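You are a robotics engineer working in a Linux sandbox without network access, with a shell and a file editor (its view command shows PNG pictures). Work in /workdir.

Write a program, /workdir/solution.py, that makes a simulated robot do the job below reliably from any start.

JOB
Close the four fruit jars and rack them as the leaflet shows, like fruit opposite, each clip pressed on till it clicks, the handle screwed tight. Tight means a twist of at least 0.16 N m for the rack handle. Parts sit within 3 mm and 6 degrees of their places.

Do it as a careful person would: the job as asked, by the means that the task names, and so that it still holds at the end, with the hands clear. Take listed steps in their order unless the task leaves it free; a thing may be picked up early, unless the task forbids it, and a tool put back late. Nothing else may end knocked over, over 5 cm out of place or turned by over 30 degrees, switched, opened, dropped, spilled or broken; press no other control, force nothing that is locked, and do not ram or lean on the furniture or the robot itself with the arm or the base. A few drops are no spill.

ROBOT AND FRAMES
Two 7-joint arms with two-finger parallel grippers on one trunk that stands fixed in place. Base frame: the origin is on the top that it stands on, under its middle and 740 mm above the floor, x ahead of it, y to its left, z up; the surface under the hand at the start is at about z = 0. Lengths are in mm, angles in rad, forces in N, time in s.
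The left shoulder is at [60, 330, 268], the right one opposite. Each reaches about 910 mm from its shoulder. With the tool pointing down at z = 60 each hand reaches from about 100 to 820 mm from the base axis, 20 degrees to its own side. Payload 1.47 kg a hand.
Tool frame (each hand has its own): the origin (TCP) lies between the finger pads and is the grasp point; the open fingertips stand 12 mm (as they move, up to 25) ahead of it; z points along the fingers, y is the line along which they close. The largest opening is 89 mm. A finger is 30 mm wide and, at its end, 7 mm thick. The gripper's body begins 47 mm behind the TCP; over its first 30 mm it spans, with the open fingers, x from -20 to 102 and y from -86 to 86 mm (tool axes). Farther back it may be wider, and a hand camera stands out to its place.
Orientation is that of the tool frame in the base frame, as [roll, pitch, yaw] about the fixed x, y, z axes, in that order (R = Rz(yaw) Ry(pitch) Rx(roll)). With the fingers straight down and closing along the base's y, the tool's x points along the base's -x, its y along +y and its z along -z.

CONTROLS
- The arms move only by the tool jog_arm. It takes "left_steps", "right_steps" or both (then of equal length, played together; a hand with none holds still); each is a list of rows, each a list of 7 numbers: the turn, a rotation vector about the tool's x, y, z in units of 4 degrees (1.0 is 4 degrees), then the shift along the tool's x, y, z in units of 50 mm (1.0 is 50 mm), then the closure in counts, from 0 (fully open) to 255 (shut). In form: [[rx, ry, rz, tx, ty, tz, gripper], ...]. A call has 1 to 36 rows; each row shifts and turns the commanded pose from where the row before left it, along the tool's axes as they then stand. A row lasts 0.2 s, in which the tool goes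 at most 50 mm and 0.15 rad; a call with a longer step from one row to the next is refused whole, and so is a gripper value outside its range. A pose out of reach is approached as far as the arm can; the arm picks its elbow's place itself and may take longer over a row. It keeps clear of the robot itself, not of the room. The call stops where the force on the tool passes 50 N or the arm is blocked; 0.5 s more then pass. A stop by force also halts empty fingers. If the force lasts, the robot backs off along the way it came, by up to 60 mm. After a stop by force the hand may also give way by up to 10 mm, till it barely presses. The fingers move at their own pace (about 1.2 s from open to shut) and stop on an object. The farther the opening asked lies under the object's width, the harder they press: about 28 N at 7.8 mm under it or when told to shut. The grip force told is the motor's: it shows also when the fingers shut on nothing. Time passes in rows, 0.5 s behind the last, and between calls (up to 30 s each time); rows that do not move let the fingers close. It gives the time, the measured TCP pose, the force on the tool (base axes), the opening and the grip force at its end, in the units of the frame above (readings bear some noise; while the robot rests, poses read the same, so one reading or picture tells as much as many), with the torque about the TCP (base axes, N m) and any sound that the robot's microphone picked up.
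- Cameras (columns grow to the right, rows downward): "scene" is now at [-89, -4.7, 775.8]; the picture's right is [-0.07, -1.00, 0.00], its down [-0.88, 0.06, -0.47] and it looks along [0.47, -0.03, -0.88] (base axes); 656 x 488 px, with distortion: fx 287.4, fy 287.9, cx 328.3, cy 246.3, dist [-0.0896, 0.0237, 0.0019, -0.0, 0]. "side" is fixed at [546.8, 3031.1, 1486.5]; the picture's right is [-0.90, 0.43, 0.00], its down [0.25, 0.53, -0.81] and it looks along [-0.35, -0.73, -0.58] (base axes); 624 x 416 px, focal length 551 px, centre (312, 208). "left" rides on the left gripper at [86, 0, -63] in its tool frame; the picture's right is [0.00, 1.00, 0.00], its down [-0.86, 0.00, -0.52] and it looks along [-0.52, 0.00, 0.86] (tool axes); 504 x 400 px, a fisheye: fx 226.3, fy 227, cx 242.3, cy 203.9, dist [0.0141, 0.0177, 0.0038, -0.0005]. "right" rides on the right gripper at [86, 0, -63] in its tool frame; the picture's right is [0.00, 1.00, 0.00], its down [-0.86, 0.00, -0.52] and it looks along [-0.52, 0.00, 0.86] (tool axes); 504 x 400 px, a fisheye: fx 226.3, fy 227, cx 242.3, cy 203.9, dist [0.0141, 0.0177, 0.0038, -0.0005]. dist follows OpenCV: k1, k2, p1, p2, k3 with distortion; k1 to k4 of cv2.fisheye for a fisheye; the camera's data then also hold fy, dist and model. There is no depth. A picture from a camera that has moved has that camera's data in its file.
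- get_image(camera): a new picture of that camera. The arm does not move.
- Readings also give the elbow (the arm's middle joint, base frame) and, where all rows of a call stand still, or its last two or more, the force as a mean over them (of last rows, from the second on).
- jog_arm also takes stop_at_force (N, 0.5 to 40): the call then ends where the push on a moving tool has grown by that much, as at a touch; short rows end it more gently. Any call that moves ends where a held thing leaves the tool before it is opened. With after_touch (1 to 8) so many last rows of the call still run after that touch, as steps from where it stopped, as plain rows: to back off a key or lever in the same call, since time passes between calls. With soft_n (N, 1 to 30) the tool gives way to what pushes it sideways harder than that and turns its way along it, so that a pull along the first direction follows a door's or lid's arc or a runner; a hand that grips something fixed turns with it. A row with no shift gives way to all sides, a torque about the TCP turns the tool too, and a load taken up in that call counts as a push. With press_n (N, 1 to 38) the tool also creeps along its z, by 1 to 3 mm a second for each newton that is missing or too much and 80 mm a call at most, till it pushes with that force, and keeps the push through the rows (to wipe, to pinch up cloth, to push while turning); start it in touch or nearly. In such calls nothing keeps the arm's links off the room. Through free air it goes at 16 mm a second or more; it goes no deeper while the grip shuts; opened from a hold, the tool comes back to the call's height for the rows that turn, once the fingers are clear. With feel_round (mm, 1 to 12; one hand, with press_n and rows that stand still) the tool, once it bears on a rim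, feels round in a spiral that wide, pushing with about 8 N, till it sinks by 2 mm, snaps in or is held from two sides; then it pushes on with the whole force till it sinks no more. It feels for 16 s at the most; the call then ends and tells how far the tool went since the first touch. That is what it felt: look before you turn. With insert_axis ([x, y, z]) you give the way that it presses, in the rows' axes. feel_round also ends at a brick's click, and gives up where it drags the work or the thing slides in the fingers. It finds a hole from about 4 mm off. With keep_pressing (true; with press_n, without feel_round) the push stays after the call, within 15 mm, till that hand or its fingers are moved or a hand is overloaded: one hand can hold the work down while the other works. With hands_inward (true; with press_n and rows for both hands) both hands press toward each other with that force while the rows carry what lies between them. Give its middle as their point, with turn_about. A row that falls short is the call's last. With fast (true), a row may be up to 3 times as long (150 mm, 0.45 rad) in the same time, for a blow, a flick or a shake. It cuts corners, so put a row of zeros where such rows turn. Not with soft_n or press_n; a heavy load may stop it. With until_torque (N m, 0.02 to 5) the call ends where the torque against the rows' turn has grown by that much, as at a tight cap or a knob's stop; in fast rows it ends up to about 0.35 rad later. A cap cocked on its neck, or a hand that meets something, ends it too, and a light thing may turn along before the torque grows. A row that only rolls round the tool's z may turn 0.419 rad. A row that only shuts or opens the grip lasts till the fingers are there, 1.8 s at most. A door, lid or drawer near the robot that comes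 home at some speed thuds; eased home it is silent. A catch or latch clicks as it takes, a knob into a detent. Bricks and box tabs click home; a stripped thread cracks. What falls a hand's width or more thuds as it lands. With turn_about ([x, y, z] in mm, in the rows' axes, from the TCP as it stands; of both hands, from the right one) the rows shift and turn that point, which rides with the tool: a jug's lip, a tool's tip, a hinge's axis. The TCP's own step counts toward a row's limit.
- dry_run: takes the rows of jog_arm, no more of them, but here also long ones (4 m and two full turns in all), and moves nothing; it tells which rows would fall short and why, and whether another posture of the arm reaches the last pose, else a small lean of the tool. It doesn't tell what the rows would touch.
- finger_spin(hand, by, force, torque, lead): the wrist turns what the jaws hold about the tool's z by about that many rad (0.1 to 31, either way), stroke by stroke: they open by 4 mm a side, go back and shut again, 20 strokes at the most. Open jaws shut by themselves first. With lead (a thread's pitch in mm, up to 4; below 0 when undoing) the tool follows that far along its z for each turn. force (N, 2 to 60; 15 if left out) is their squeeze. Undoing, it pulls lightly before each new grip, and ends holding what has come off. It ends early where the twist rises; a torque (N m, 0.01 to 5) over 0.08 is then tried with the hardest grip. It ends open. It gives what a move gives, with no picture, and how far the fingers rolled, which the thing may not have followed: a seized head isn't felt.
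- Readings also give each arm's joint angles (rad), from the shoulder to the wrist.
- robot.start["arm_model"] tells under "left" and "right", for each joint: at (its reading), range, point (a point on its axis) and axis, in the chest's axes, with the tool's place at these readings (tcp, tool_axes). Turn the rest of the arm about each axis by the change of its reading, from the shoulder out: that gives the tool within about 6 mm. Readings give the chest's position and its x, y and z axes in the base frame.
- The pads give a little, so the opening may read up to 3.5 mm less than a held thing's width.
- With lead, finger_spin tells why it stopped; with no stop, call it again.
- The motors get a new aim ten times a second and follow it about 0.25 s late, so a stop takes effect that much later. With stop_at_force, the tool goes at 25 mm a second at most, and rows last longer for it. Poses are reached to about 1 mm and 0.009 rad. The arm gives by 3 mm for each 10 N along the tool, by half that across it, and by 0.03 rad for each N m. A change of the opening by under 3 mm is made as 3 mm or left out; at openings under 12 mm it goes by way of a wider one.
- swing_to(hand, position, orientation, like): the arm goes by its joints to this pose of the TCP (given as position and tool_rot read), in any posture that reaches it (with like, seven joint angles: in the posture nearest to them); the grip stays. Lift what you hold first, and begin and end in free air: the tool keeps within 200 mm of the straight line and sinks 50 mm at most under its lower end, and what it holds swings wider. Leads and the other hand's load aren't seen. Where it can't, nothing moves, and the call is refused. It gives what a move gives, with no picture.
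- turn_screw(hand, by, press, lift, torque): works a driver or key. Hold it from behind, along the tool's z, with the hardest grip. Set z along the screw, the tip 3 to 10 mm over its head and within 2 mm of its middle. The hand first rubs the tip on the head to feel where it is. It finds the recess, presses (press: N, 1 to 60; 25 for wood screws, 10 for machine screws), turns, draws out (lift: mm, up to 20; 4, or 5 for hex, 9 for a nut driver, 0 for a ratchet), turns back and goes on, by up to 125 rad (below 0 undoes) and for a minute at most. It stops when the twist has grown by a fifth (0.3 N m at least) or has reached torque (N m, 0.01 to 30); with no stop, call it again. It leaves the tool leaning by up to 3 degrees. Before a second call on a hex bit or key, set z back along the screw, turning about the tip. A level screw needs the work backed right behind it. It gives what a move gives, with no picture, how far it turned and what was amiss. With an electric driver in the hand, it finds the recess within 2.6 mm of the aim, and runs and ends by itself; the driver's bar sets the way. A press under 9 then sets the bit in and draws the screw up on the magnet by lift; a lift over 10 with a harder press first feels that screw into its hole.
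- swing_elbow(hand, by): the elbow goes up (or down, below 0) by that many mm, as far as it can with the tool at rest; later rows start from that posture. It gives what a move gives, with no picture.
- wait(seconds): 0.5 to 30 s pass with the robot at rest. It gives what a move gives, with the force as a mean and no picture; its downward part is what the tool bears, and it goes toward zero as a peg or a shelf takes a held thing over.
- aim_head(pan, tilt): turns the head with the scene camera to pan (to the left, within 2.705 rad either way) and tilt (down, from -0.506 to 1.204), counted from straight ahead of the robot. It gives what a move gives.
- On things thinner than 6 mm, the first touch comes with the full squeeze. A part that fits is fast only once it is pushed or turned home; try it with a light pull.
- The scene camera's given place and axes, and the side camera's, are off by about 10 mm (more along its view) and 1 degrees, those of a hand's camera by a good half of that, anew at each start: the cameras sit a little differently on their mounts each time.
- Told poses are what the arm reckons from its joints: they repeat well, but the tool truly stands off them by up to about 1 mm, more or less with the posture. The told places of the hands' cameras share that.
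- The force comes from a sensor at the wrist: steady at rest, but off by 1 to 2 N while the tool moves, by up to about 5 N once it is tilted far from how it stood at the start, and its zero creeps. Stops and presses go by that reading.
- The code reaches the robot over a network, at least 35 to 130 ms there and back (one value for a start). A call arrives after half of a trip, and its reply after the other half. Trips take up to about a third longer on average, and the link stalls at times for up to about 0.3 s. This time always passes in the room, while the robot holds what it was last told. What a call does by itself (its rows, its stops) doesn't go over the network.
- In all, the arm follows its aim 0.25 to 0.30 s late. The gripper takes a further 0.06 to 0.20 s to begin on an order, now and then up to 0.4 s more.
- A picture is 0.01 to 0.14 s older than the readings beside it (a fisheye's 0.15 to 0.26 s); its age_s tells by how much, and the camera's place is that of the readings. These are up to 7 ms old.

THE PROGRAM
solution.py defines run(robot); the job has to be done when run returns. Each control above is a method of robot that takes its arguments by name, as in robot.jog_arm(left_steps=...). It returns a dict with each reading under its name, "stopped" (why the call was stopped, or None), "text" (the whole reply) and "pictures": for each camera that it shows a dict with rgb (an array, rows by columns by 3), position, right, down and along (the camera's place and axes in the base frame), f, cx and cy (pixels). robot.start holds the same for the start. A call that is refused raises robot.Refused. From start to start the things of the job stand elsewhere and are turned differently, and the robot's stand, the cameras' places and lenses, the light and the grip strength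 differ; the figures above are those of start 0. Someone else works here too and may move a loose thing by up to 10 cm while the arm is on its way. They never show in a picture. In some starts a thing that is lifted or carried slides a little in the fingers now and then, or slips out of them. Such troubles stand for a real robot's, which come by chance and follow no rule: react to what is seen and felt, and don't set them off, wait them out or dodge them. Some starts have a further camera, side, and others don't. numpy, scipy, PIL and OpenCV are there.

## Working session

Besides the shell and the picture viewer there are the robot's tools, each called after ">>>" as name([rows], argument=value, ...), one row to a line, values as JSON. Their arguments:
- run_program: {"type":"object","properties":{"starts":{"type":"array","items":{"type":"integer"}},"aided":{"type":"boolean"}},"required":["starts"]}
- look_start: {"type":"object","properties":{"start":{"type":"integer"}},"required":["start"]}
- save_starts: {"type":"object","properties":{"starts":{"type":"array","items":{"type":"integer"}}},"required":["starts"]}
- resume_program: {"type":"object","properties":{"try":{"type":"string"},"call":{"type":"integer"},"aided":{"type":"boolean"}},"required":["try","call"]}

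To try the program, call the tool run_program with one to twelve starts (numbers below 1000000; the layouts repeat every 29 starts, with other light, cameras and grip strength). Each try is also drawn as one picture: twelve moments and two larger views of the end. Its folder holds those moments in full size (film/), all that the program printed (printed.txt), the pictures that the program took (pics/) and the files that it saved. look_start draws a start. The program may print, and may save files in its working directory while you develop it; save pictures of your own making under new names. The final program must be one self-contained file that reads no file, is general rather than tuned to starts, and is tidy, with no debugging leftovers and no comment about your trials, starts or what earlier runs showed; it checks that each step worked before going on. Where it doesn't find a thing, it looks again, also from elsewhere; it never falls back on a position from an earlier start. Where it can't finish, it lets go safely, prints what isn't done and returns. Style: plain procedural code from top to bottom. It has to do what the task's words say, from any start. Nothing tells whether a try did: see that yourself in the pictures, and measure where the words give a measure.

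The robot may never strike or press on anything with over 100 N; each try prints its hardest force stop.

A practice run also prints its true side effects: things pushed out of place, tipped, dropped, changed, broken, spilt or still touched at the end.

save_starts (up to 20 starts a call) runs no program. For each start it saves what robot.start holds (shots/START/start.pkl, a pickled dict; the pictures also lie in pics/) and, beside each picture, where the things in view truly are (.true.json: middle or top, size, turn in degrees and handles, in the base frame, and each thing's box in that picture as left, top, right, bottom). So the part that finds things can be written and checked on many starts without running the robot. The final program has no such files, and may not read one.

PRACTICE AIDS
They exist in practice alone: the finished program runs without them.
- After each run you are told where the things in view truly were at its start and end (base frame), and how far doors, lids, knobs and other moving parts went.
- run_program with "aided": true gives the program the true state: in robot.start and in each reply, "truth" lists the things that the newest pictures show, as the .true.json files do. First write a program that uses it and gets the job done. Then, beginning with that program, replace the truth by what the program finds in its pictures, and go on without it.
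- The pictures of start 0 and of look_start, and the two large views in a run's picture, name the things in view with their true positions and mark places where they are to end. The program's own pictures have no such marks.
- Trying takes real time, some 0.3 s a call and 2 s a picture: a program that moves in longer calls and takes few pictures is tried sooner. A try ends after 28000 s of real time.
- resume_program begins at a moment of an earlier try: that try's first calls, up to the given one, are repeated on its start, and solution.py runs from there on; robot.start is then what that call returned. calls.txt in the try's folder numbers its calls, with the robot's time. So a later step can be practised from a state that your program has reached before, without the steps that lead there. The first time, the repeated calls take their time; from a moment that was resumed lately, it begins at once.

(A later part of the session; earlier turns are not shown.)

```bash
cd /workdir && cat src/p4_parts.py
```

```text
# ---------------------------------------------------------------- round parts

def greenness(view):
    return view["colour"][..., 1] / -0.2


def paleness(view):
    return view["colour"][..., 2] / -0.2


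def lid_green(view):
    return np.minimum(ramp(view["colour"][..., 1], -0.18, -0.28), ramp(view["colour"][..., 2], -0.6, -0.5))


def cherry_red(view):
    return np.minimum(ramp(view["colour"][..., 1], 0.1, 0.4), ramp(view["colour"][..., 2], -0.02, -0.15))


def plum_yellow(view):
    return np.minimum(ramp(view["colour"][..., 2], 0.15, 0.45), ramp(view["colour"][..., 1], 0.35, 0.2))


def ring_orange(view):
    return np.minimum(ramp(view["colour"][..., 1], 0.12, 0.5), ramp(view["colour"][..., 2], -0.2, -0.08))


def bar_blue(view):
    red, yellow = view["colour"][..., 1], view["colour"][..., 2]
    return np.minimum(ramp(yellow, -0.42, -0.62), ramp(red, -0.08, -0.2))


# Per kind: the colour that gives it away, the height of that, the radii it fills and those it leaves bare.
MARKS = {"cherry": (cherry_red, 62, (0, 17), (33, 46)), "plum": (plum_yellow, 62, (0, 17), (33, 46)),
         "lid": (lid_green, 10, (0, 25), (34, 44)), "ring": (ring_orange, 19, (23, 28), (0, 17))}
# Per kind, its round edges: a colour, whether that lies inside (1) or outside (-1), a weight, and the circles
# (radius, height) of which the edge is the outline (1) or the gap that they leave (-1).
FLANGE = (greenness, 1, 0.4, 1, [(29, 55), (29, 60), (22, 70)])
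MOUTH = [(19.5, 60.5), (19.5, 70)]
RIMS = {"cherry": [FLANGE, (cherry_red, 1, 0.6, -1, MOUTH)],
        "plum": [FLANGE, (plum_yellow, 1, 0.6, -1, MOUTH)],
        "lid": [(greenness, 1, 1.0, 1, [(28.2, 12.7)])],
        "lid on ring": [(greenness, 1, 0.55, 1, [(28.2, 12.7)]), (greenness, 1, 0.45, -1, [(24.5, -0.7), (24.5, 2.2)])],
        "ring": [(ring_orange, 1, 0.5, 1, [(28.8, 1), (28.8, 4)]), (ring_orange, -1, 0.5, -1, [(23.5, 1), (23.5, 4)])],
        "plate": [(paleness, 1, 1.0, 1, [(97, 0), (97, 5)])],
        "foot": [(paleness, 1, 1.0, 1, [(10.5, 12.5)])]}


def spot_round(views, kind):
    """Rough places of the loose parts of a kind, with scores, the likeliest first."""
    colour, height, filled, bare = MARKS[kind]
    grid = bench_grid((-60, 760), (-850, 700), 3, height)
    image = mosaic(views, colour, grid)
    score = (disc_mean(image, 3, *filled) - disc_mean(image, 3, *bare)) * on_bench(grid, 5)
    return peaks(score, grid, 0.2, 30)


def rim_score(views, kind, centre):
    """A function that tells how well a part's round edges fit the views for rows of (x, y, z, two tilts)."""
    normals, probes = circle(1, 0, 60), []
    for view in views:
        for colour, inside, weight, outline, circles in RIMS["lid on ring" if kind == "lid" and centre[2] > 60 else kind]:
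            radii, heights = np.array(circles, float).T
            eye = camera_pose(view)[0] - centre - heights.mean() * UP
            chosen = (outline * (radii - np.outer((normals @ eye - radii.mean()) / eye[2], heights))).argmax(1)
            edge = normals * radii[chosen, None] + heights[chosen, None] * UP
            blur = np.linalg.norm(eye) / 230
            sides = [np.concatenate([edge + normals * sign * k * blur for k in (1.0, 2.2)]) for sign in (-inside, inside)]
            probes.append((view, colour(view), *sides, weight / len(views)))

    def score(poses):
        at, rot = poses[:, None, :3], tipped(poses[:, 3:]).transpose(0, 2, 1) if poses[:, 3:].any() else np.eye(3)
        return sum(weight * mean_seen(np.clip(sample(view, at + inner @ rot, image)
                                              - sample(view, at + outer @ rot, image), -0.3, 1))
                   for view, image, inner, outer, weight in probes)

    return score


def best_views(views, centre, count):
    """The views that show what lies about a point best: from near by and with little in the way."""
    hidden = [np.isnan(sample(view, centre + circle(25, 0, 12))[:, 0]).mean() for view in views]
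    costs = [np.linalg.norm(view["place"] - centre) * (1 + 2 * share) for view, share in zip(views, hidden)]
    return [views[i] for i in np.argsort(costs) if hidden[i] < 0.7][:count]


def fit_round(views, kind, start, reach, rise=0, tilt=(0, 0)):
    """A round part with the middle of its underside within reach of start, and a score for the fit."""
    views = best_views(views, start + 55 * UP * (kind in JARS), 3) or views[:1]
    best, score = best_fit(rim_score(views, kind, start), (*start, *tilt), (reach, reach, rise, 0, 0), (1.5, 1.5, 3, 1, 1))
    return {"kind": kind, "at": at_height(best, max(best[2], 0)), "tilt": best[3:], "score": score}


def with_tilt(views, part):
    """A part as it is or, if it is a ring or a lid that leans on something, refitted with its tilt."""
    def resting(poses):
        rims = circle(26, 0, 72) @ tipped(poses[:, 2:]).transpose(0, 2, 1) + poses[:, None, :3] * (1, 1, 0)
        return np.c_[poses[:, :2], (floor_under(rims) - rims[..., 2]).max(1), poses[:, 2:]]

    if part["kind"] not in ("ring", "lid"):
        return part
    score = rim_score(best_views(views, part["at"], 3) or views[:1], part["kind"], part["at"])
    fits = [best_fit(lambda poses: score(resting(poses)), (*part["at"][:2], 0, 0), (6, 6, spread, spread), (2, 2, 7, 7))
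            for spread in (0, 42)]
    best, fit = fits[int(fits[1][1] > fits[0][1] + 0.03)]
    at = resting(best[None])[0, :3]
    return {**part, "at": at, "tilt": best[2:], "score": fit} if fit > part["score"] - 0.08 else part


def fit_jar(views, jar, reach):
    """A standing jar refitted near its place, by the ring or the lid on it if it has one."""
    top = jar.get("top", jar["kind"])
    rise = (SEATS[top] - SEATS[jar["kind"]]) * UP
    seen = fit_round(views, top, jar["at"] + rise, reach)
    return {**jar, "at": seen["at"] - rise, "score": seen["score"]}


def lies_on_jar(views, kind, at):
    """Whether the views show a ring or a lid on the jar whose seat is at."""
    if kind == "ring":
        return fit_round(views, kind, at, 6)["score"] > 0.4
    middle = at + np.concatenate([circle(radius, 6, 12) for radius in (4, 9, 13)])
    green = np.concatenate([sample(view, middle, greenness(view)) for view in views])
    return (green > 0.7).sum() > 0.4 * np.isfinite(green).sum()


def arches(radius, xs, span):
    """Points on top of a jar that lies along x with its flange at x = 0, up to span degrees from its crest."""
    return np.array([(x, 0, 28) + radius * heading(90 + angle)[[2, 0, 1]]
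                     for x in xs for angle in range(-span, span + 1, 15)])


def fit_fallen_jar(views, start, reach, spread):
    """A jar on its side near the pose start (its flange's x and y, its mouth's bearing), as a part with a score."""
    views = best_views(views, at_height(start, 30), 3) or views[:1]
    glass = np.r_[arches(28, (-1, 2), 75), arches(22, (6, 9), 45)]
    beside = np.r_[arches(26, (-6, -8, -16), 45), [(x, y, 28) for x in (-2, 0, 2) for y in (-35, -33, 33, 35)],
                   arches(24, (26,), 60)]
    body = arches(24, (-15, -25, -35, -45), 45)
    images = [(view, np.clip(greenness(view), 0, 1), ramp(np.linalg.norm(view["colour"][..., 1:], axis=-1), 0.08, 0.2))
              for view in views]

    def score(poses):
        seen = lambda view, points, image: mean_seen(sample(view, laid_out(points, poses), image))
        return sum(seen(view, glass, green) - seen(view, beside, green) + 0.4 * (seen(view, body, strange) - 1)
                   for view, green, strange in images) / len(views)

    best, fit = best_fit(score, start, (reach, reach, spread), (3, 3, 10))
    yellow = np.concatenate([sample(view, laid_out(body, best[None])[0])[:, 2] for view in views])
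    return {"kind": JARS[int((yellow > 0.05).mean() > 0.15)], "at": at_height(best, 0), "yaw": best[2],
            "standing": False, "score": fit}


def spot_fallen_jars(views):
    """The jars that lie on their sides, the clearest first."""
    grid = bench_grid((-60, 760), (-850, 700), 3, 46)
    glass = disc_mean(mosaic(views, greenness, grid), 3, 0, 9)
    places = [place for place, _ in peaks(glass * on_bench(grid), grid, 0.4, 21)
              if all(apart(place, part["at"]) > (100 if part["kind"] == "rack" else 36) for part in world["parts"])]
    jars = [fit_fallen_jar(views, at_height(place, 0), 15, 180) for place in places[:25]]
    upright = lambda jar: fit_round(views, jar["kind"], jar["at"] - 18 * heading(jar["yaw"]), 15)["score"] > 0.4
    return sorted((jar for jar in jars if jar["score"] > 0.5 and not upright(jar)), key=lambda jar: -jar["score"])


# ---------------------------------------------------------------- straight edges: the clips and the board

LIGHT_AND_WARMTH = np.array([(1, 0), (0, 0.5), (0, 1)], np.float32)


def edge_field(views, grid):
    """Per grid cell, how clearly edges run there in the views, with their doubled angle, as a complex number."""
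    step = grid[1, 0, 0] - grid[0, 0, 0]
    total, weights = np.zeros(grid.shape[:2], np.complex64), np.zeros(grid.shape[:2], np.float32)
    for view in views:
        offset = camera_pose(view)[0] - grid
        distance = np.linalg.norm(offset, axis=-1)
        image = cv2.GaussianBlur(sample(view, grid) @ LIGHT_AND_WARMTH, (0, 0), 0.5 / step)
        slope = (cv2.Sobel(image, -1, 0, 1) + 1j * cv2.Sobel(image, -1, 1, 0)) / (8 * step)
        size = np.linalg.norm(slope, axis=-1) + 1e-6
        weight = np.isfinite(size) * np.minimum(230 / distance, 1.2) ** 3 * (offset[..., 2] / distance) ** 2
        total += weight * np.nan_to_num((slope ** 2).sum(-1) * (1 / (size * (size + 0.03))))
        weights += weight
    return ndimage.gaussian_filter(total / np.maximum(weights, 0.4), 0.7 / step)


def strokes(corners, z, mirrored=True):
    """A bent line as strokes: their points about 2 mm apart, and the doubled angle of their normal."""
    result = []
    for side in (1, -1) if mirrored else (1,):
        line = np.array([(side * x, y, z) for x, y in corners], float)
        for a, b in zip(line, line[1:]):
            count = max(int(apart(a, b) / 2), 2)
            result.append((a + (np.arange(count)[:, None] + 0.5) / count * (b - a),
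                           -np.exp(2j * np.radians(bearing(b - a)))))
    return result


# A clip's own frame: its length along x. Lying, its hump points along y from the top plate at y = 0.
CLIP_LYING = strokes([(0, 13), (6.7, 12.5), (6.7, 0), (29.5, 0), (29.8, -26)], 16)
CLIP_STANDING = (strokes([(7, 8), (29.5, 8), (29.5, -8), (7, -8)], 29)
                 + strokes([(0, 8), (6.7, 8), (6.7, -8), (0, -8)], 41.5))
BOARD_EDGE = strokes([(85, 92), (85, -128), (0, -128)], 8) + strokes([(20, 92), (85, 92)], 8)


def stroke_score(views, model, centre, reach, step, lift=0):
    """A function that tells how well the strokes fit the views for rows of (x, y, yaw)."""
    xs, ys = (centre[0] - reach, centre[0] + reach), (centre[1] - reach, centre[1] + reach)
    fields = {z: edge_field(views, bench_grid(xs, ys, step, z + lift)) for z in {p[0, 2] for p, _ in model}}
    lengths = np.sqrt([len(points) for points, _ in model])

    def score(poses):
        fits = []
        for points, normal in model:
            cells = (laid_out(points, poses)[..., :2] - (xs[0], ys[0])) / step
            edges = ndimage.map_coordinates(fields[points[0, 2]], cells.transpose(2, 0, 1), order=1).mean(1)
            fits.append((edges * np.conj(normal * np.exp(2j * np.radians(poses[:, 2])))).real)
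        fits = np.array(fits)
        mean = lengths @ fits / lengths.sum()
        return 0.4 * mean + 0.6 * lengths @ np.minimum(fits, mean) / lengths.sum()

    return score


def spot_strokes(views, model, grid, yaws):
    """Poses (x, y, yaw) at which the strokes may lie in the grid, the likeliest first."""
    step = grid[1, 0, 0] - grid[0, 0, 0]
    heights = {points[0, 2] for points, _ in model}
    fields = {z: edge_field(views, grid + z * UP) for z in heights}
    half, scores = int(45 / step), []
    for yaw in yaws:
        score = 0
        for z in heights:
            kernel = np.zeros((2 * half + 1, 2 * half + 1), np.complex64)
            for points, normal in model:
                cells = np.round(points @ turn(UP, yaw).T / step).astype(int) + half
                if points[0, 2] == z:
                    np.add.at(kernel, (cells[:, 0], cells[:, 1]), normal * np.exp(2j * np.radians(yaw)))
            score += sum(cv2.filter2D(part(fields[z]).copy(), -1, part(kernel).copy()) for part in (np.real, np.imag))
        scores.append(score / sum(len(points) for points, _ in model))
    best = np.max(scores, 0) * on_bench(grid, -15) * (np.linalg.norm(grid - world["rack"]["at"], axis=-1) > 100)
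    cells = np.dstack([grid[..., :2], np.array(yaws)[np.argmax(scores, 0)]])
    return [cell for cell, _ in peaks(best, cells, 0.08, 10)]


def fit_clip(views, start, standing, reach, lift=0):
    """A clip near the pose start (x, y, yaw) and that far above the bench, as a part with a score."""
    near = best_views(views, at_height(start, lift + 16), 4) or views[:1]
    score = stroke_score(near, CLIP_STANDING if standing else CLIP_LYING, start, 50 + reach, 0.6, lift)
    best, fit = best_fit(score, start, (reach, reach, 2 * reach), (1.5, 1.5, 3))
    return {"kind": "clip", "at": at_height(best, lift), "yaw": best[2], "standing": standing, "score": fit}


def clip_middle(clip):
    return clip["at"] - (0 if clip["standing"] else 7.5) * heading(clip["yaw"] + 90)


def spot_clips(views, xs, ys, lifts):
    """The clips that lie or stand within these bounds and at these heights, the clearest first."""
    found = []
    for lift in lifts:
        for standing, model, yaws in ((False, CLIP_LYING, range(0, 360, 6)), (True, CLIP_STANDING, range(0, 180, 6))):
            starts = spot_strokes(views, model, bench_grid(xs, ys, 1.5, lift), yaws)
            found += [fit_clip(views, start, standing, 3.1, lift) for start in starts[:16]]
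    for socket, stack in zip(sockets(), world["rack"]["stacks"]):
        if stack[-1:] == ["lid"]:
            found += [fit_clip(views, (*socket[:2], yaw), True, 15, RESTS["clip"]) for yaw in (0, 60, 120)]
    clips = []
    for clip in sorted(found, key=lambda clip: -clip["score"]):
        if all(apart(clip_middle(clip), clip_middle(known)) > 30 for known in clips):
            clips.append(clip)
    return clips


def fit_board(views, rings):
    """The board that four rings lie on in a square, as a part; None where they don't."""
    places = np.array([ring["at"] for ring in rings])
    if len(places) != 4 or np.ptp(np.linalg.norm(places - places.mean(0), axis=1)) > 15:
        return None
    middle = places.mean(0)
    yaw = np.degrees(np.angle(-(((places - middle) @ (1, 1j, 0)) ** 4).sum())) / 4
    score = stroke_score(views, BOARD_EDGE, middle, 175, 1.5)
    fits = [best_fit(score, (*middle[:2], yaw + quarter), (4, 4, 0), (2, 2, 2), 1) for quarter in range(0, 360, 90)]
    best, _ = max(fits, key=lambda fit: fit[1])
    return {"kind": "board", "at": at_height(best, 0), "yaw": best[2]}


# ---------------------------------------------------------------- the handle

def blue_blob(view, near, reach):
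    """The blue bar in the level plane through near: its middle there and its bearing, or None."""
    grid = bench_grid((near[0] - reach, near[0] + reach), (near[1] - reach, near[1] + reach), 0.7, near[2])
    blue = sample(view, grid, bar_blue(view))
    labels, count = ndimage.label(ndimage.binary_closing(blue > 0.4, iterations=3))
    if not count:
        return None
    blob = ndimage.binary_fill_holes(labels == np.bincount(labels.ravel())[1:].argmax() + 1)
    fringe = ndimage.binary_dilation(blob, iterations=2)
    cut = np.isnan(blue[fringe]).sum() > 25 or fringe.sum() > fringe[1:-1, 1:-1].sum()
    if cut or not 650 < blob.sum() * 0.49 < 2300:
        return None
    return grid[blob].mean(0), bearing(np.linalg.eigh(np.cov(grid[blob][:, :2].T))[1][:, 1])


def spot_blue(views):
    """Points at which the handle's bar may be, the likeliest first."""
    found = []
    for height in (10, 25, 60, 100, HANDLE_LENGTH):
        grid = bench_grid((-60, 760), (-850, 700), 3, height)
        blue = mean_seen(np.array([sample(view, grid, bar_blue(view)) for view in views]), 0, 2 / len(views))
        far = np.linalg.norm(grid - world["rack"]["at"], axis=-1)
        found += peaks(disc_mean(blue, 3, 0, 20) * on_bench(grid, -40) * ramp(far, 900, 550), grid, 0.12, 40)[:2]
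    return [place for place, _ in sorted(found, key=lambda peak: -peak[1])]


def spot_handle(views):
    """The handle as a part, whether it lies or stands; None if the views don't show it."""
    for place in spot_blue(views):
        handle = fit_handle(views, place)
        if handle and handle["score"] > 0.12:
            return handle
    return None


def fit_handle(views, near):
    """The handle with its bar near that point, as a part; None unless two views show the bar."""
    blobs = [(view, blue_blob(view, near, 70)) for view in views]
    blobs = [(view, camera_pose(view)[0], *blob) for view, blob in blobs if blob]
    blobs = sorted(blobs, key=lambda blob: np.linalg.norm(blob[1] - near))[:4]
    if len(blobs) < 2:
        return None
    across = [(np.eye(3) - np.outer(unit(p - eye), unit(p - eye))) / np.sum((p - eye) ** 2) for _, eye, p, _ in blobs]
    steady = np.diag([0, 0, 2e-8])
    bar = np.linalg.solve(sum(across) + steady, sum(a @ blob[1] for a, blob in zip(across, blobs)) + steady @ near)
    bar[2] = max(bar[2], 9)
    handle = {"kind": "handle", "at": bar, "yaw": blobs[0][3], "standing": bar[2] > HANDLE_LENGTH - 10, "score": 1.0}
    if handle["standing"]:
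        return {**handle, "at": at_height(bar, HANDLE_LENGTH), "stem": -UP}
    lengths = np.arange(14, HANDLE_LENGTH - 1, 2.5)
    radii = np.where(lengths > HANDLE_LENGTH - 14, 10.5, 5)[:, None]

    def score(angles):
        yaw, pitch = np.radians(angles.T)
        stems = np.c_[np.cos(yaw) * np.cos(pitch), np.sin(yaw) * np.cos(pitch), np.sin(pitch)][:, None]
        line, total = bar + lengths[:, None] * stems, 0
        for view, eye, _, _ in blobs:
            sides, pale = unit(np.cross(stems, eye - line)), paleness(view)
            for sign in (-1, 1):
                inner, outer = (sample(view, line + sign * sides * (radii + k), pale) for k in (-1.6, 1.6))
                total += mean_seen(np.clip(inner - outer, -0.5, 1))
        return total / (2 * len(blobs)) - (line[:, -1, 2] < 10)

    fits = [best_fit(score, (handle["yaw"] + side, -bar[2] / 3), (12, 36), (1.5, 1.5)) for side in (-90, 90)]
    (yaw, pitch), fit = max(fits, key=lambda fit: fit[1])
    return {**handle, "stem": heading(yaw) * np.cos(np.radians(pitch)) + UP * np.sin(np.radians(pitch)), "score": fit}


# ---------------------------------------------------------------- what is in the way

def posts_of(part):
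    """Upright cylinders (x, y, radius, top) that hold a part."""
    kind, (x, y, z) = part["kind"], part["at"]
    if kind == "rack":
        return [(x, y, 97, 4), (x, y, 10, 15), (x, y, 5, STUD_TOP)] + [
            (*socket[:2], 29, SEATS[stack[-1]] + HEIGHTS[stack[-1]])
            for socket, stack in zip(sockets(), part["stacks"]) if stack]
    if kind == "board":
        return [(*(part["at"] + 96 * heading(part["yaw"] - 90))[:2], 5, 22)]
    if kind == "clip":
        model = CLIP_STANDING if part["standing"] else CLIP_LYING
        points = np.concatenate([points[::2] for points, _ in model]) @ turn(UP, part["yaw"]).T + part["at"]
        return [(px, py, 2.5, top) for px, py, top in points]
    if kind == "handle":
        bar = [(part["at"] + k * heading(part["yaw"]), 10) for k in range(-21, 22, 7)]
        stem = [(part["at"] + k * part["stem"], 6 if k < 120 else 12) for k in range(14, 130, 7)]
        return [(p[0], p[1], radius, p[2] + radius) for p, radius in bar + stem]
    if not part.get("standing", True):
        middles = np.array([(along, side, 0) for along in (-45, -23, -1) for side in (-15, 15)])
        return [(px, py, 16, 58) for px, py, _ in part["at"] + middles @ turn(UP, part["yaw"]).T]
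    return [(x, y, 29, z + HEIGHTS[kind] + 8 * ("top" in part) + np.hypot(*part.get("tilt", (0, 0))) / 2)]


def solids_of(part):
    """The board and its rails as boxes, each the rows (normal, offset) of its faces."""
    if part["kind"] != "board":
        return []
    normals = np.array([heading(part["yaw"] + quarter) for quarter in range(0, 360, 90)] + [UP])
    boxes = [(85, 92, 85, 128, 8)] + [(76, y + 4, 76, 4 - y, 16) for y in (-61, -29, 29, 61)]
    return [np.c_[normals, normals @ part["at"] + box] for box in boxes]


def floor_under(points):
    """The height of the bench, the board or the rack's frame under these points."""
    floors = [planes[4, 3] * ((points @ planes[:4, :3].T - planes[:4, 3]).max(-1) < 0)
              for part in world["parts"] for planes in solids_of(part)]
    middle = np.linalg.norm((points - world["rack"]["at"])[..., :2], axis=-1)
    socket = np.linalg.norm((points[..., None, :] - sockets())[..., :2], axis=-1).min(-1)
    return np.max(floors + [6 * (middle < 97), 17 * (middle < 10), 19 * (np.abs(socket - 28.8) < 1.8)], 0)


def bare_wood(view):
    """1 where a view shows the plain bench, 0 where it shows anything else."""
    light, red, yellow = cv2.split(cv2.GaussianBlur(np.nan_to_num(view["colour"]), (0, 0), 1.0))
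    slope = np.hypot(cv2.Sobel(light, -1, 1, 0), cv2.Sobel(light, -1, 0, 1)) / 8
    thing = ((np.abs(red - 0.015) > 0.145) | (np.abs(yellow - 0.035) > 0.185) | (slope > 0.05)).astype(np.uint8)
    thing = cv2.morphologyEx(thing, cv2.MORPH_CLOSE, cv2.getStructuringElement(cv2.MORPH_ELLIPSE, (11, 11)))
    blank = cv2.dilate(np.isnan(view["colour"][..., 0]).astype(np.uint8), np.ones((9, 9))) > 0
    return np.where(blank, np.nan, 1 - thing).astype(np.float32)


def map_clutter(views, slack):
    """Carve out of the space over the bench all that some view sees through; the rest is clutter."""
    grid = bench_grid(*CLUTTER_AREA, CELL)
    corner, heights = grid[0, 0, :2], np.arange(CELL / 2, 290, CELL)
    bare, hidden = (np.zeros((len(heights), *grid.shape[:2]), np.float32) for _ in range(2))
    posts = np.concatenate([FIXED_POSTS, [(*world["rack"]["at"][:2], 97, 19)], *map(posts_of, world["parts"])])
    for view in views:
        eye = camera_pose(view)[0]
        image = sample(view, grid, bare_wood(view))
        image[ndimage.binary_dilation(image < 0.7, np.ones((2 * slack + 1,) * 2))] = 0
        known = ~on_bench(grid, 8) | (np.linalg.norm(grid - eye, axis=-1) > 1.9 * eye[2])
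        for x, y, radius, top in posts:
            for scale in eye[2] / (eye[2] - np.linspace(0, min(top, eye[2] - 60), int(top / 20) + 2)):
                middle = eye[:2] + ((x, y) - eye[:2]) * scale
                known |= np.linalg.norm(grid[..., :2] - middle, axis=-1) < radius * scale + 8 + 2 * CELL * slack
        for planes in [planes for part in world["parts"] for planes in solids_of(part)]:
            known |= (grid @ planes[:4, :3].T - planes[:4, 3]).max(-1) < 14 + 2 * CELL * slack
        image[known & ~(image > 0.7)] = np.nan
        for level, z in enumerate(heights[heights < eye[2] - 40]):
            scale = eye[2] / (eye[2] - z)
            row, column = (corner - eye[:2]) * (scale - 1) / CELL
            seen = cv2.warpAffine(image, np.array([[scale, 0, column], [0, scale, row]]), image.shape[::-1],
                                  flags=cv2.INTER_NEAREST | cv2.WARP_INVERSE_MAP, borderValue=np.nan)
            bare[level] += seen > 0.7
            hidden[level] += seen <= 0.7
    solid = (hidden >= 3) & (bare <= 0.15 * hidden) & on_bench(grid, 8)
    labels, _ = ndimage.label(ndimage.binary_dilation(solid), np.ones((3, 3, 3)))
    solid &= np.isin(labels, np.flatnonzero(np.bincount(labels[0].ravel()) >= 25))
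    world["heights"] = (solid * (heights[:, None, None] + CELL / 2)).max(0)
    clear_clutter([])


def clear_clutter(parts):
    """Drop low clutter that has turned out to be these parts, and work out the distances to the rest."""
    grid, heights = bench_grid(*CLUTTER_AREA, CELL), world["heights"]
    for part in parts:
        for x, y, radius, top in posts_of(part):
            heights[(np.linalg.norm(grid[..., :2] - (x, y), axis=-1) < radius + 28) & (heights < top + 70)] = 0
    free = np.arange(0, 360, CELL) > heights[..., None] - 1e-3
    free[0, 0, 0] = False
    world["clutter"] = (ndimage.distance_transform_edt(free) * CELL - CELL / 2).astype(np.float32)
```

```bash
cd /workdir && cat src/p5_survey.py
```

```text
# ---------------------------------------------------------------- looking about

def other(hand):
    return HANDS[hand == "left"]


def park(hand):
    """Lean an arm back with its hand high up, turned outward as far as there is room, out of the other's way."""
    rests = np.array([(outward, -1.1, 0, 1.5, 0, 1.6, 0) for outward in (0.9, 0.5, 0.25, 0)])
    roomy = travel_gaps(hand, rests).min(1) > 25
    rest = rests[roomy][0] if roomy.any() else rests[-1]
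    p, r, _, _ = forward(hand, rest)
    travel(hand, rest, p[0], r[0])
    state[hand].update(rest=rest, parked=True)


def take_turn(hand):
    """Let this hand be the one that works; the other one rests."""
    if not state[other(hand)]["parked"]:
        park(other(hand))
    state["working"], state[hand]["parked"] = hand, False


def hand_near(place):
    """The hand to look at a place with: the working one, unless the other is much nearer."""
    hand = state["working"]
    far = {side: apart(place, state[side]["arm"]["points"][0]) for side in HANDS}
    return other(hand) if far[hand] > max(600, far[other(hand)]) and state[other(hand)]["mount"].any() else hand


def about(yaw, spread, cost=0.0):
    return [(yaw + change, cost + abs(change) / 40) for change in range(-spread, spread + 1, 20)]


def look_at(hand, target, distance, yaws, tilts=(10, 0, 20)):
    """A view of the target from about that far, in a list; empty where the arm can't get there."""
    take_turn(hand)
    options = []
    for yaw, yaw_cost in yaws:
        for rank, tilt in enumerate(tilts):
            r = turn(UP, yaw) @ DOWN @ turn((0, 1, 0), tilt)
            options.append({"p": np.array(target) - r @ (distance * SIGHT_LINE + CAMERA_AT), "r": r, "back": 0 * UP,
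                            "opening": reading(hand, "grip_width"), "cost": yaw_cost + 0.7 * rank})
    try:
        hover_at(hand, rank_poses(hand, options, extra=11), "a viewpoint")
    except Trouble:
        return []
    return [take_view(hand)]


def look_round(hand, target, distance):
    """Views of a place from three sides."""
    return [blank_leaflets(view) for yaw in (180, 60, -60)
            for view in look_at(hand, target - 25 * heading(yaw), distance, about(yaw, 40), (10, 0, 20, -20, -35))]


def overview(thorough=False):
    """Views of the bench from above everything on it, each hand taking its own half."""
    far = 130 - world["bench"]["edge"]
    spots = {"left": [(240, 420), (430, 400), (430, 130), (230, 130)],
             "right": [(200, far), (500, far), (430, -130), (230, -130)]}
    if thorough:
        spots["left"] += [(100, 160), (520, 250)]
        spots["right"] += [(100, -160), (60, far), (350, -330), (600, far)]
    views = []
    for hand in HANDS:
        grip(hand, OPEN)
        for x, y in spots[hand]:
            views += look_at(hand, (x, y, 0), 440, about(180, 60) + about(0, 60, 0.5))
    return views


def calibrate(hand):
    """Look at the empty rack from all round, and so learn how the hand's camera sits."""
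    rack, views = world["rack"], []
    for yaw, aside, distance, tilts in ((180, 60, 230, (10, 20)), (110, -70, 260, (0, 10)), (30, 0, 200, (20, 10)),
                                        (-50, 70, 260, (0, 10)), (-120, -50, 220, (20, 10))):
        views += look_at(hand, rack["at"] + aside * heading(yaw + 90), distance, about(yaw, 40), tilts + (-20, -35))
    if not views:
        raise Trouble("the rack is out of this hand's sight")
    found = max((fit_holes(view, (*rack["at"][:2], 0), 45) for view in views[:2]), key=lambda fit: fit[1])[0][:3]
    for _ in range(2):
        state[hand]["mount"], found, misfit = fit_mount(views, found)
    if misfit > 0.6:
        state[hand]["mount"] = np.zeros(6)
        raise Trouble("the views of the rack don't agree")
    rack.update(at=at_height(found, 0), yaw=found[2])
    return views


# ---------------------------------------------------------------- keeping track of the parts

def parts_of(kind):
    return [part for part in world["parts"] if part["kind"] == kind]


def forget(*parts):
    world["parts"] = [known for known in world["parts"] if not any(known is part for part in parts)]


def still_needed(kind):
    return (2 if kind in JARS else 4) - sum(stack.count(kind) for stack in world["rack"]["stacks"])


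def in_rack(part):
    return any(apart(part["at"], socket) < 35 and stack for socket, stack in zip(sockets(), world["rack"]["stacks"]))


def strays():
    """The loose parts, bar the handle, that lie on the rack; jars come first."""
    parts = [part for kind in SEATS for part in parts_of(kind)]
    return [part for part in parts if apart(part["at"], world["rack"]["at"]) < 110]


def loosen(socket):
    """Count the jar in a socket, with what lies on it, as a loose part again, so that it gets lifted out."""
    stack = world["rack"]["stacks"][socket]
    if 0 < len(stack) < len(LAYERS):
        world["parts"].append({"kind": stack[0], "at": sockets()[socket], "top": stack[-1]})
        world["doubtful"].add(socket)
        stack.clear()


def find_rounds(views, kind):
    """The loose round parts of a kind that the views show, the clearest first."""
    found, jars = [], [socket for socket, stack in zip(sockets(), world["rack"]["stacks"]) if stack]
    jars += [part["at"] for part in world["parts"] if "top" in part]
    if jars and kind not in JARS:
        tops = np.concatenate([jar + np.r_[circle(21, 66, 12), [66 * UP]] for jar in jars])
        views = [without(view, np.c_[tops, np.full(len(tops), 13)]) for view in views]
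    for place, _ in spot_round(views, kind)[:9]:
        part = fit_round(views, kind, at_height(place, 0), 8)
        raised = fit_round(views, kind, at_height(place, 15), 8, 9)
        if raised["score"] > part["score"] + (0 if kind == "ring" else 0.1):
            part = raised
        if part["score"] > 0.25 and not in_rack(part) and all(apart(part["at"], f["at"]) > 30 for f in found):
            found.append(part)
    found.sort(key=lambda part: -part["score"])
    if kind in JARS and sum(part["score"] > 0.4 for part in found) < still_needed(kind):
        for jar in [jar for jar in spot_fallen_jars(views) if jar["kind"] == kind][:1]:
            found = [jar] + [part for part in found if apart(part["at"], jar["at"]) > 50]
    return found[:still_needed(kind)]


def take_stock(views):
    """Work out anew from views of the whole bench where the loose parts, bar the clips, and the clutter are."""
    views = [blank_leaflets(view) for view in views]
    forget(*(part for kind in (*MARKS, "handle") for part in parts_of(kind)))
    for kind in MARKS:
        world["parts"] += find_rounds(views, kind)
    found = [spot_handle(views)] + ([] if parts_of("board") else [fit_board(views, parts_of("ring"))])
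    world["parts"] += [part for part in found if part]
    map_clutter(views, 0)
    clear_clutter([world["rack"]])
    for place in spot_blue(views)[:2]:
        if not parts_of("handle"):
            search_near("handle", place)


def see_rack(views, reach):
    """Refit the rack's pose near where it was; tells whether the views show it there."""
    rack = world["rack"]
    plate = rim_score(views, "plate", rack["at"])
    empty = [hole for k, stack in enumerate(rack["stacks"]) if not stack for hole in HOLES[5 * k:5 * k + 5]]
    holes = [hole_score(view, np.array(empty)) for view in views if empty]
    tops = [(k, stack[:3][-1]) for k, stack in enumerate(rack["stacks"]) if stack]
    rims = [(at_height(SOCKETS[k], SEATS[kind])[None], rim_score(views, kind, at_height(sockets()[k], SEATS[kind])))
            for k, kind in tops]

    def score(poses):
        return (plate(poses * (1, 1, 0)) + sum(fit(poses) for fit in holes) * len(empty) / 10 / len(views)
                + sum(fit(laid_out(seat, poses)[:, 0]) for seat, fit in rims) / 4)

    before = np.array([*rack["at"][:2], rack["yaw"]])
    best, _ = best_fit(score, before, (reach, reach, 2 * reach), (2, 2, 3))
    if plate(best[None] * (1, 1, 0))[0] < 0.2:
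        return False
    if np.abs(best - before).max() < 3:
        best = (best + before) / 2
    rack.update(at=at_height(best, 0), yaw=best[2])
    return True


def find_rack(views):
    """Put the rack where these views show it, wherever that is."""
    place = spot_rack(views)
    if place is None:
        raise Trouble("the rack doesn't show")
    world["rack"]["at"] = at_height(place, 0)


def survey():
    """Map the room, find the rack, learn how the cameras sit, and find the parts."""
    views = overview()
    map_room(views)
    find_rack(views)
    map_clutter([blank_leaflets({**view, "colour": view["colour"].copy()}) for view in views], 1)
    among_parts = np.linalg.norm(bench_grid(*CLUTTER_AREA, CELL) - world["rack"]["at"], axis=-1) < 280
    world["heights"][among_parts] = np.minimum(world["heights"][among_parts], HEIGHTS["cherry"] + 10)
    clear_clutter([])
    calibrate("right")
    for _ in range(2):
        try:
            calibrate("left")
            break
        except Trouble as trouble:
            print(f"The left hand's camera isn't set up: {trouble}.")
            find_rack(look_round("right", world["rack"]["at"], 380))
            calibrate("right")
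    map_room(views)
    take_stock(views)
    search_for("clip", False)


def survey_clips(xs, ys, lifts):
    """Look closely at a stretch of the bench for the clips, which hardly show from afar."""
    views = []
    for row, y in enumerate(np.linspace(*ys, int((ys[1] - ys[0]) / 190) + 2)):
        for x in np.linspace(*xs, int((xs[1] - xs[0]) / 200) + 2)[::(-1) ** row]:
            if on_bench(np.array([x, y, 0]), -40):
                views += look_at("right" if y < 150 else "left", (x, y, 0), 230, [(a, 0) for a in range(0, 360, 30)])
    note_clips([blank_leaflets(view) for view in views], (xs[0] - 170, xs[1] + 170), (ys[0] - 120, ys[1] + 150), lifts)


def note_clips(views, xs, ys, lifts):
    """Add the clips that the views show within these bounds to the known parts."""
    for clip in spot_clips(views, xs, ys, lifts):
        known = [apart(clip_middle(clip), clip_middle(part)) < 30 for part in parts_of("clip")]
        if clip["score"] > 0.34 and not any(known) and len(known) < still_needed("clip"):
            world["parts"].append(clip)
    clear_clutter(parts_of("clip"))


def search_for(kind, thorough):
    """Look for loose parts of a kind where none is known."""
    if kind != "clip":
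        views = overview(thorough)
        if not see_rack(best_views(views, world["rack"]["at"], 3), 10):
            find_rack(views)
        take_stock(views)
        return
    survey_clips((170, 540), (90 - world["bench"]["edge"], -100), (0, 8, 16) if thorough else (0,))
    if thorough:
        survey_clips((170, 500), (80, 400), (0,))


def search_near(kind, place):
    """Look round a place for a part that is no longer where it was; tells whether one turned up."""
    known_before = len(parts_of(kind))
    views = look_round(hand_near(place), at_height(place, 0), {"clip": 240, "ring": 260, "lid": 260}.get(kind, 330))
    if views and kind == "clip":
        note_clips(views, (place[0] - 170, place[0] + 170), (place[1] - 170, place[1] + 170), (0, 8, 16))
    elif views:
        found = [spot_handle(views)] if kind == "handle" else find_rounds(views, kind)
        for part in found:
            if part and apart(part["at"], place) < 250 and all(
                    apart(part["at"], known["at"]) > 30 for known in parts_of(kind)):
                world["parts"].append({**with_tilt(views, part), "just found": apart(part["at"], place) < 10})
                clear_clutter([part])
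    return len(parts_of(kind)) > known_before
```

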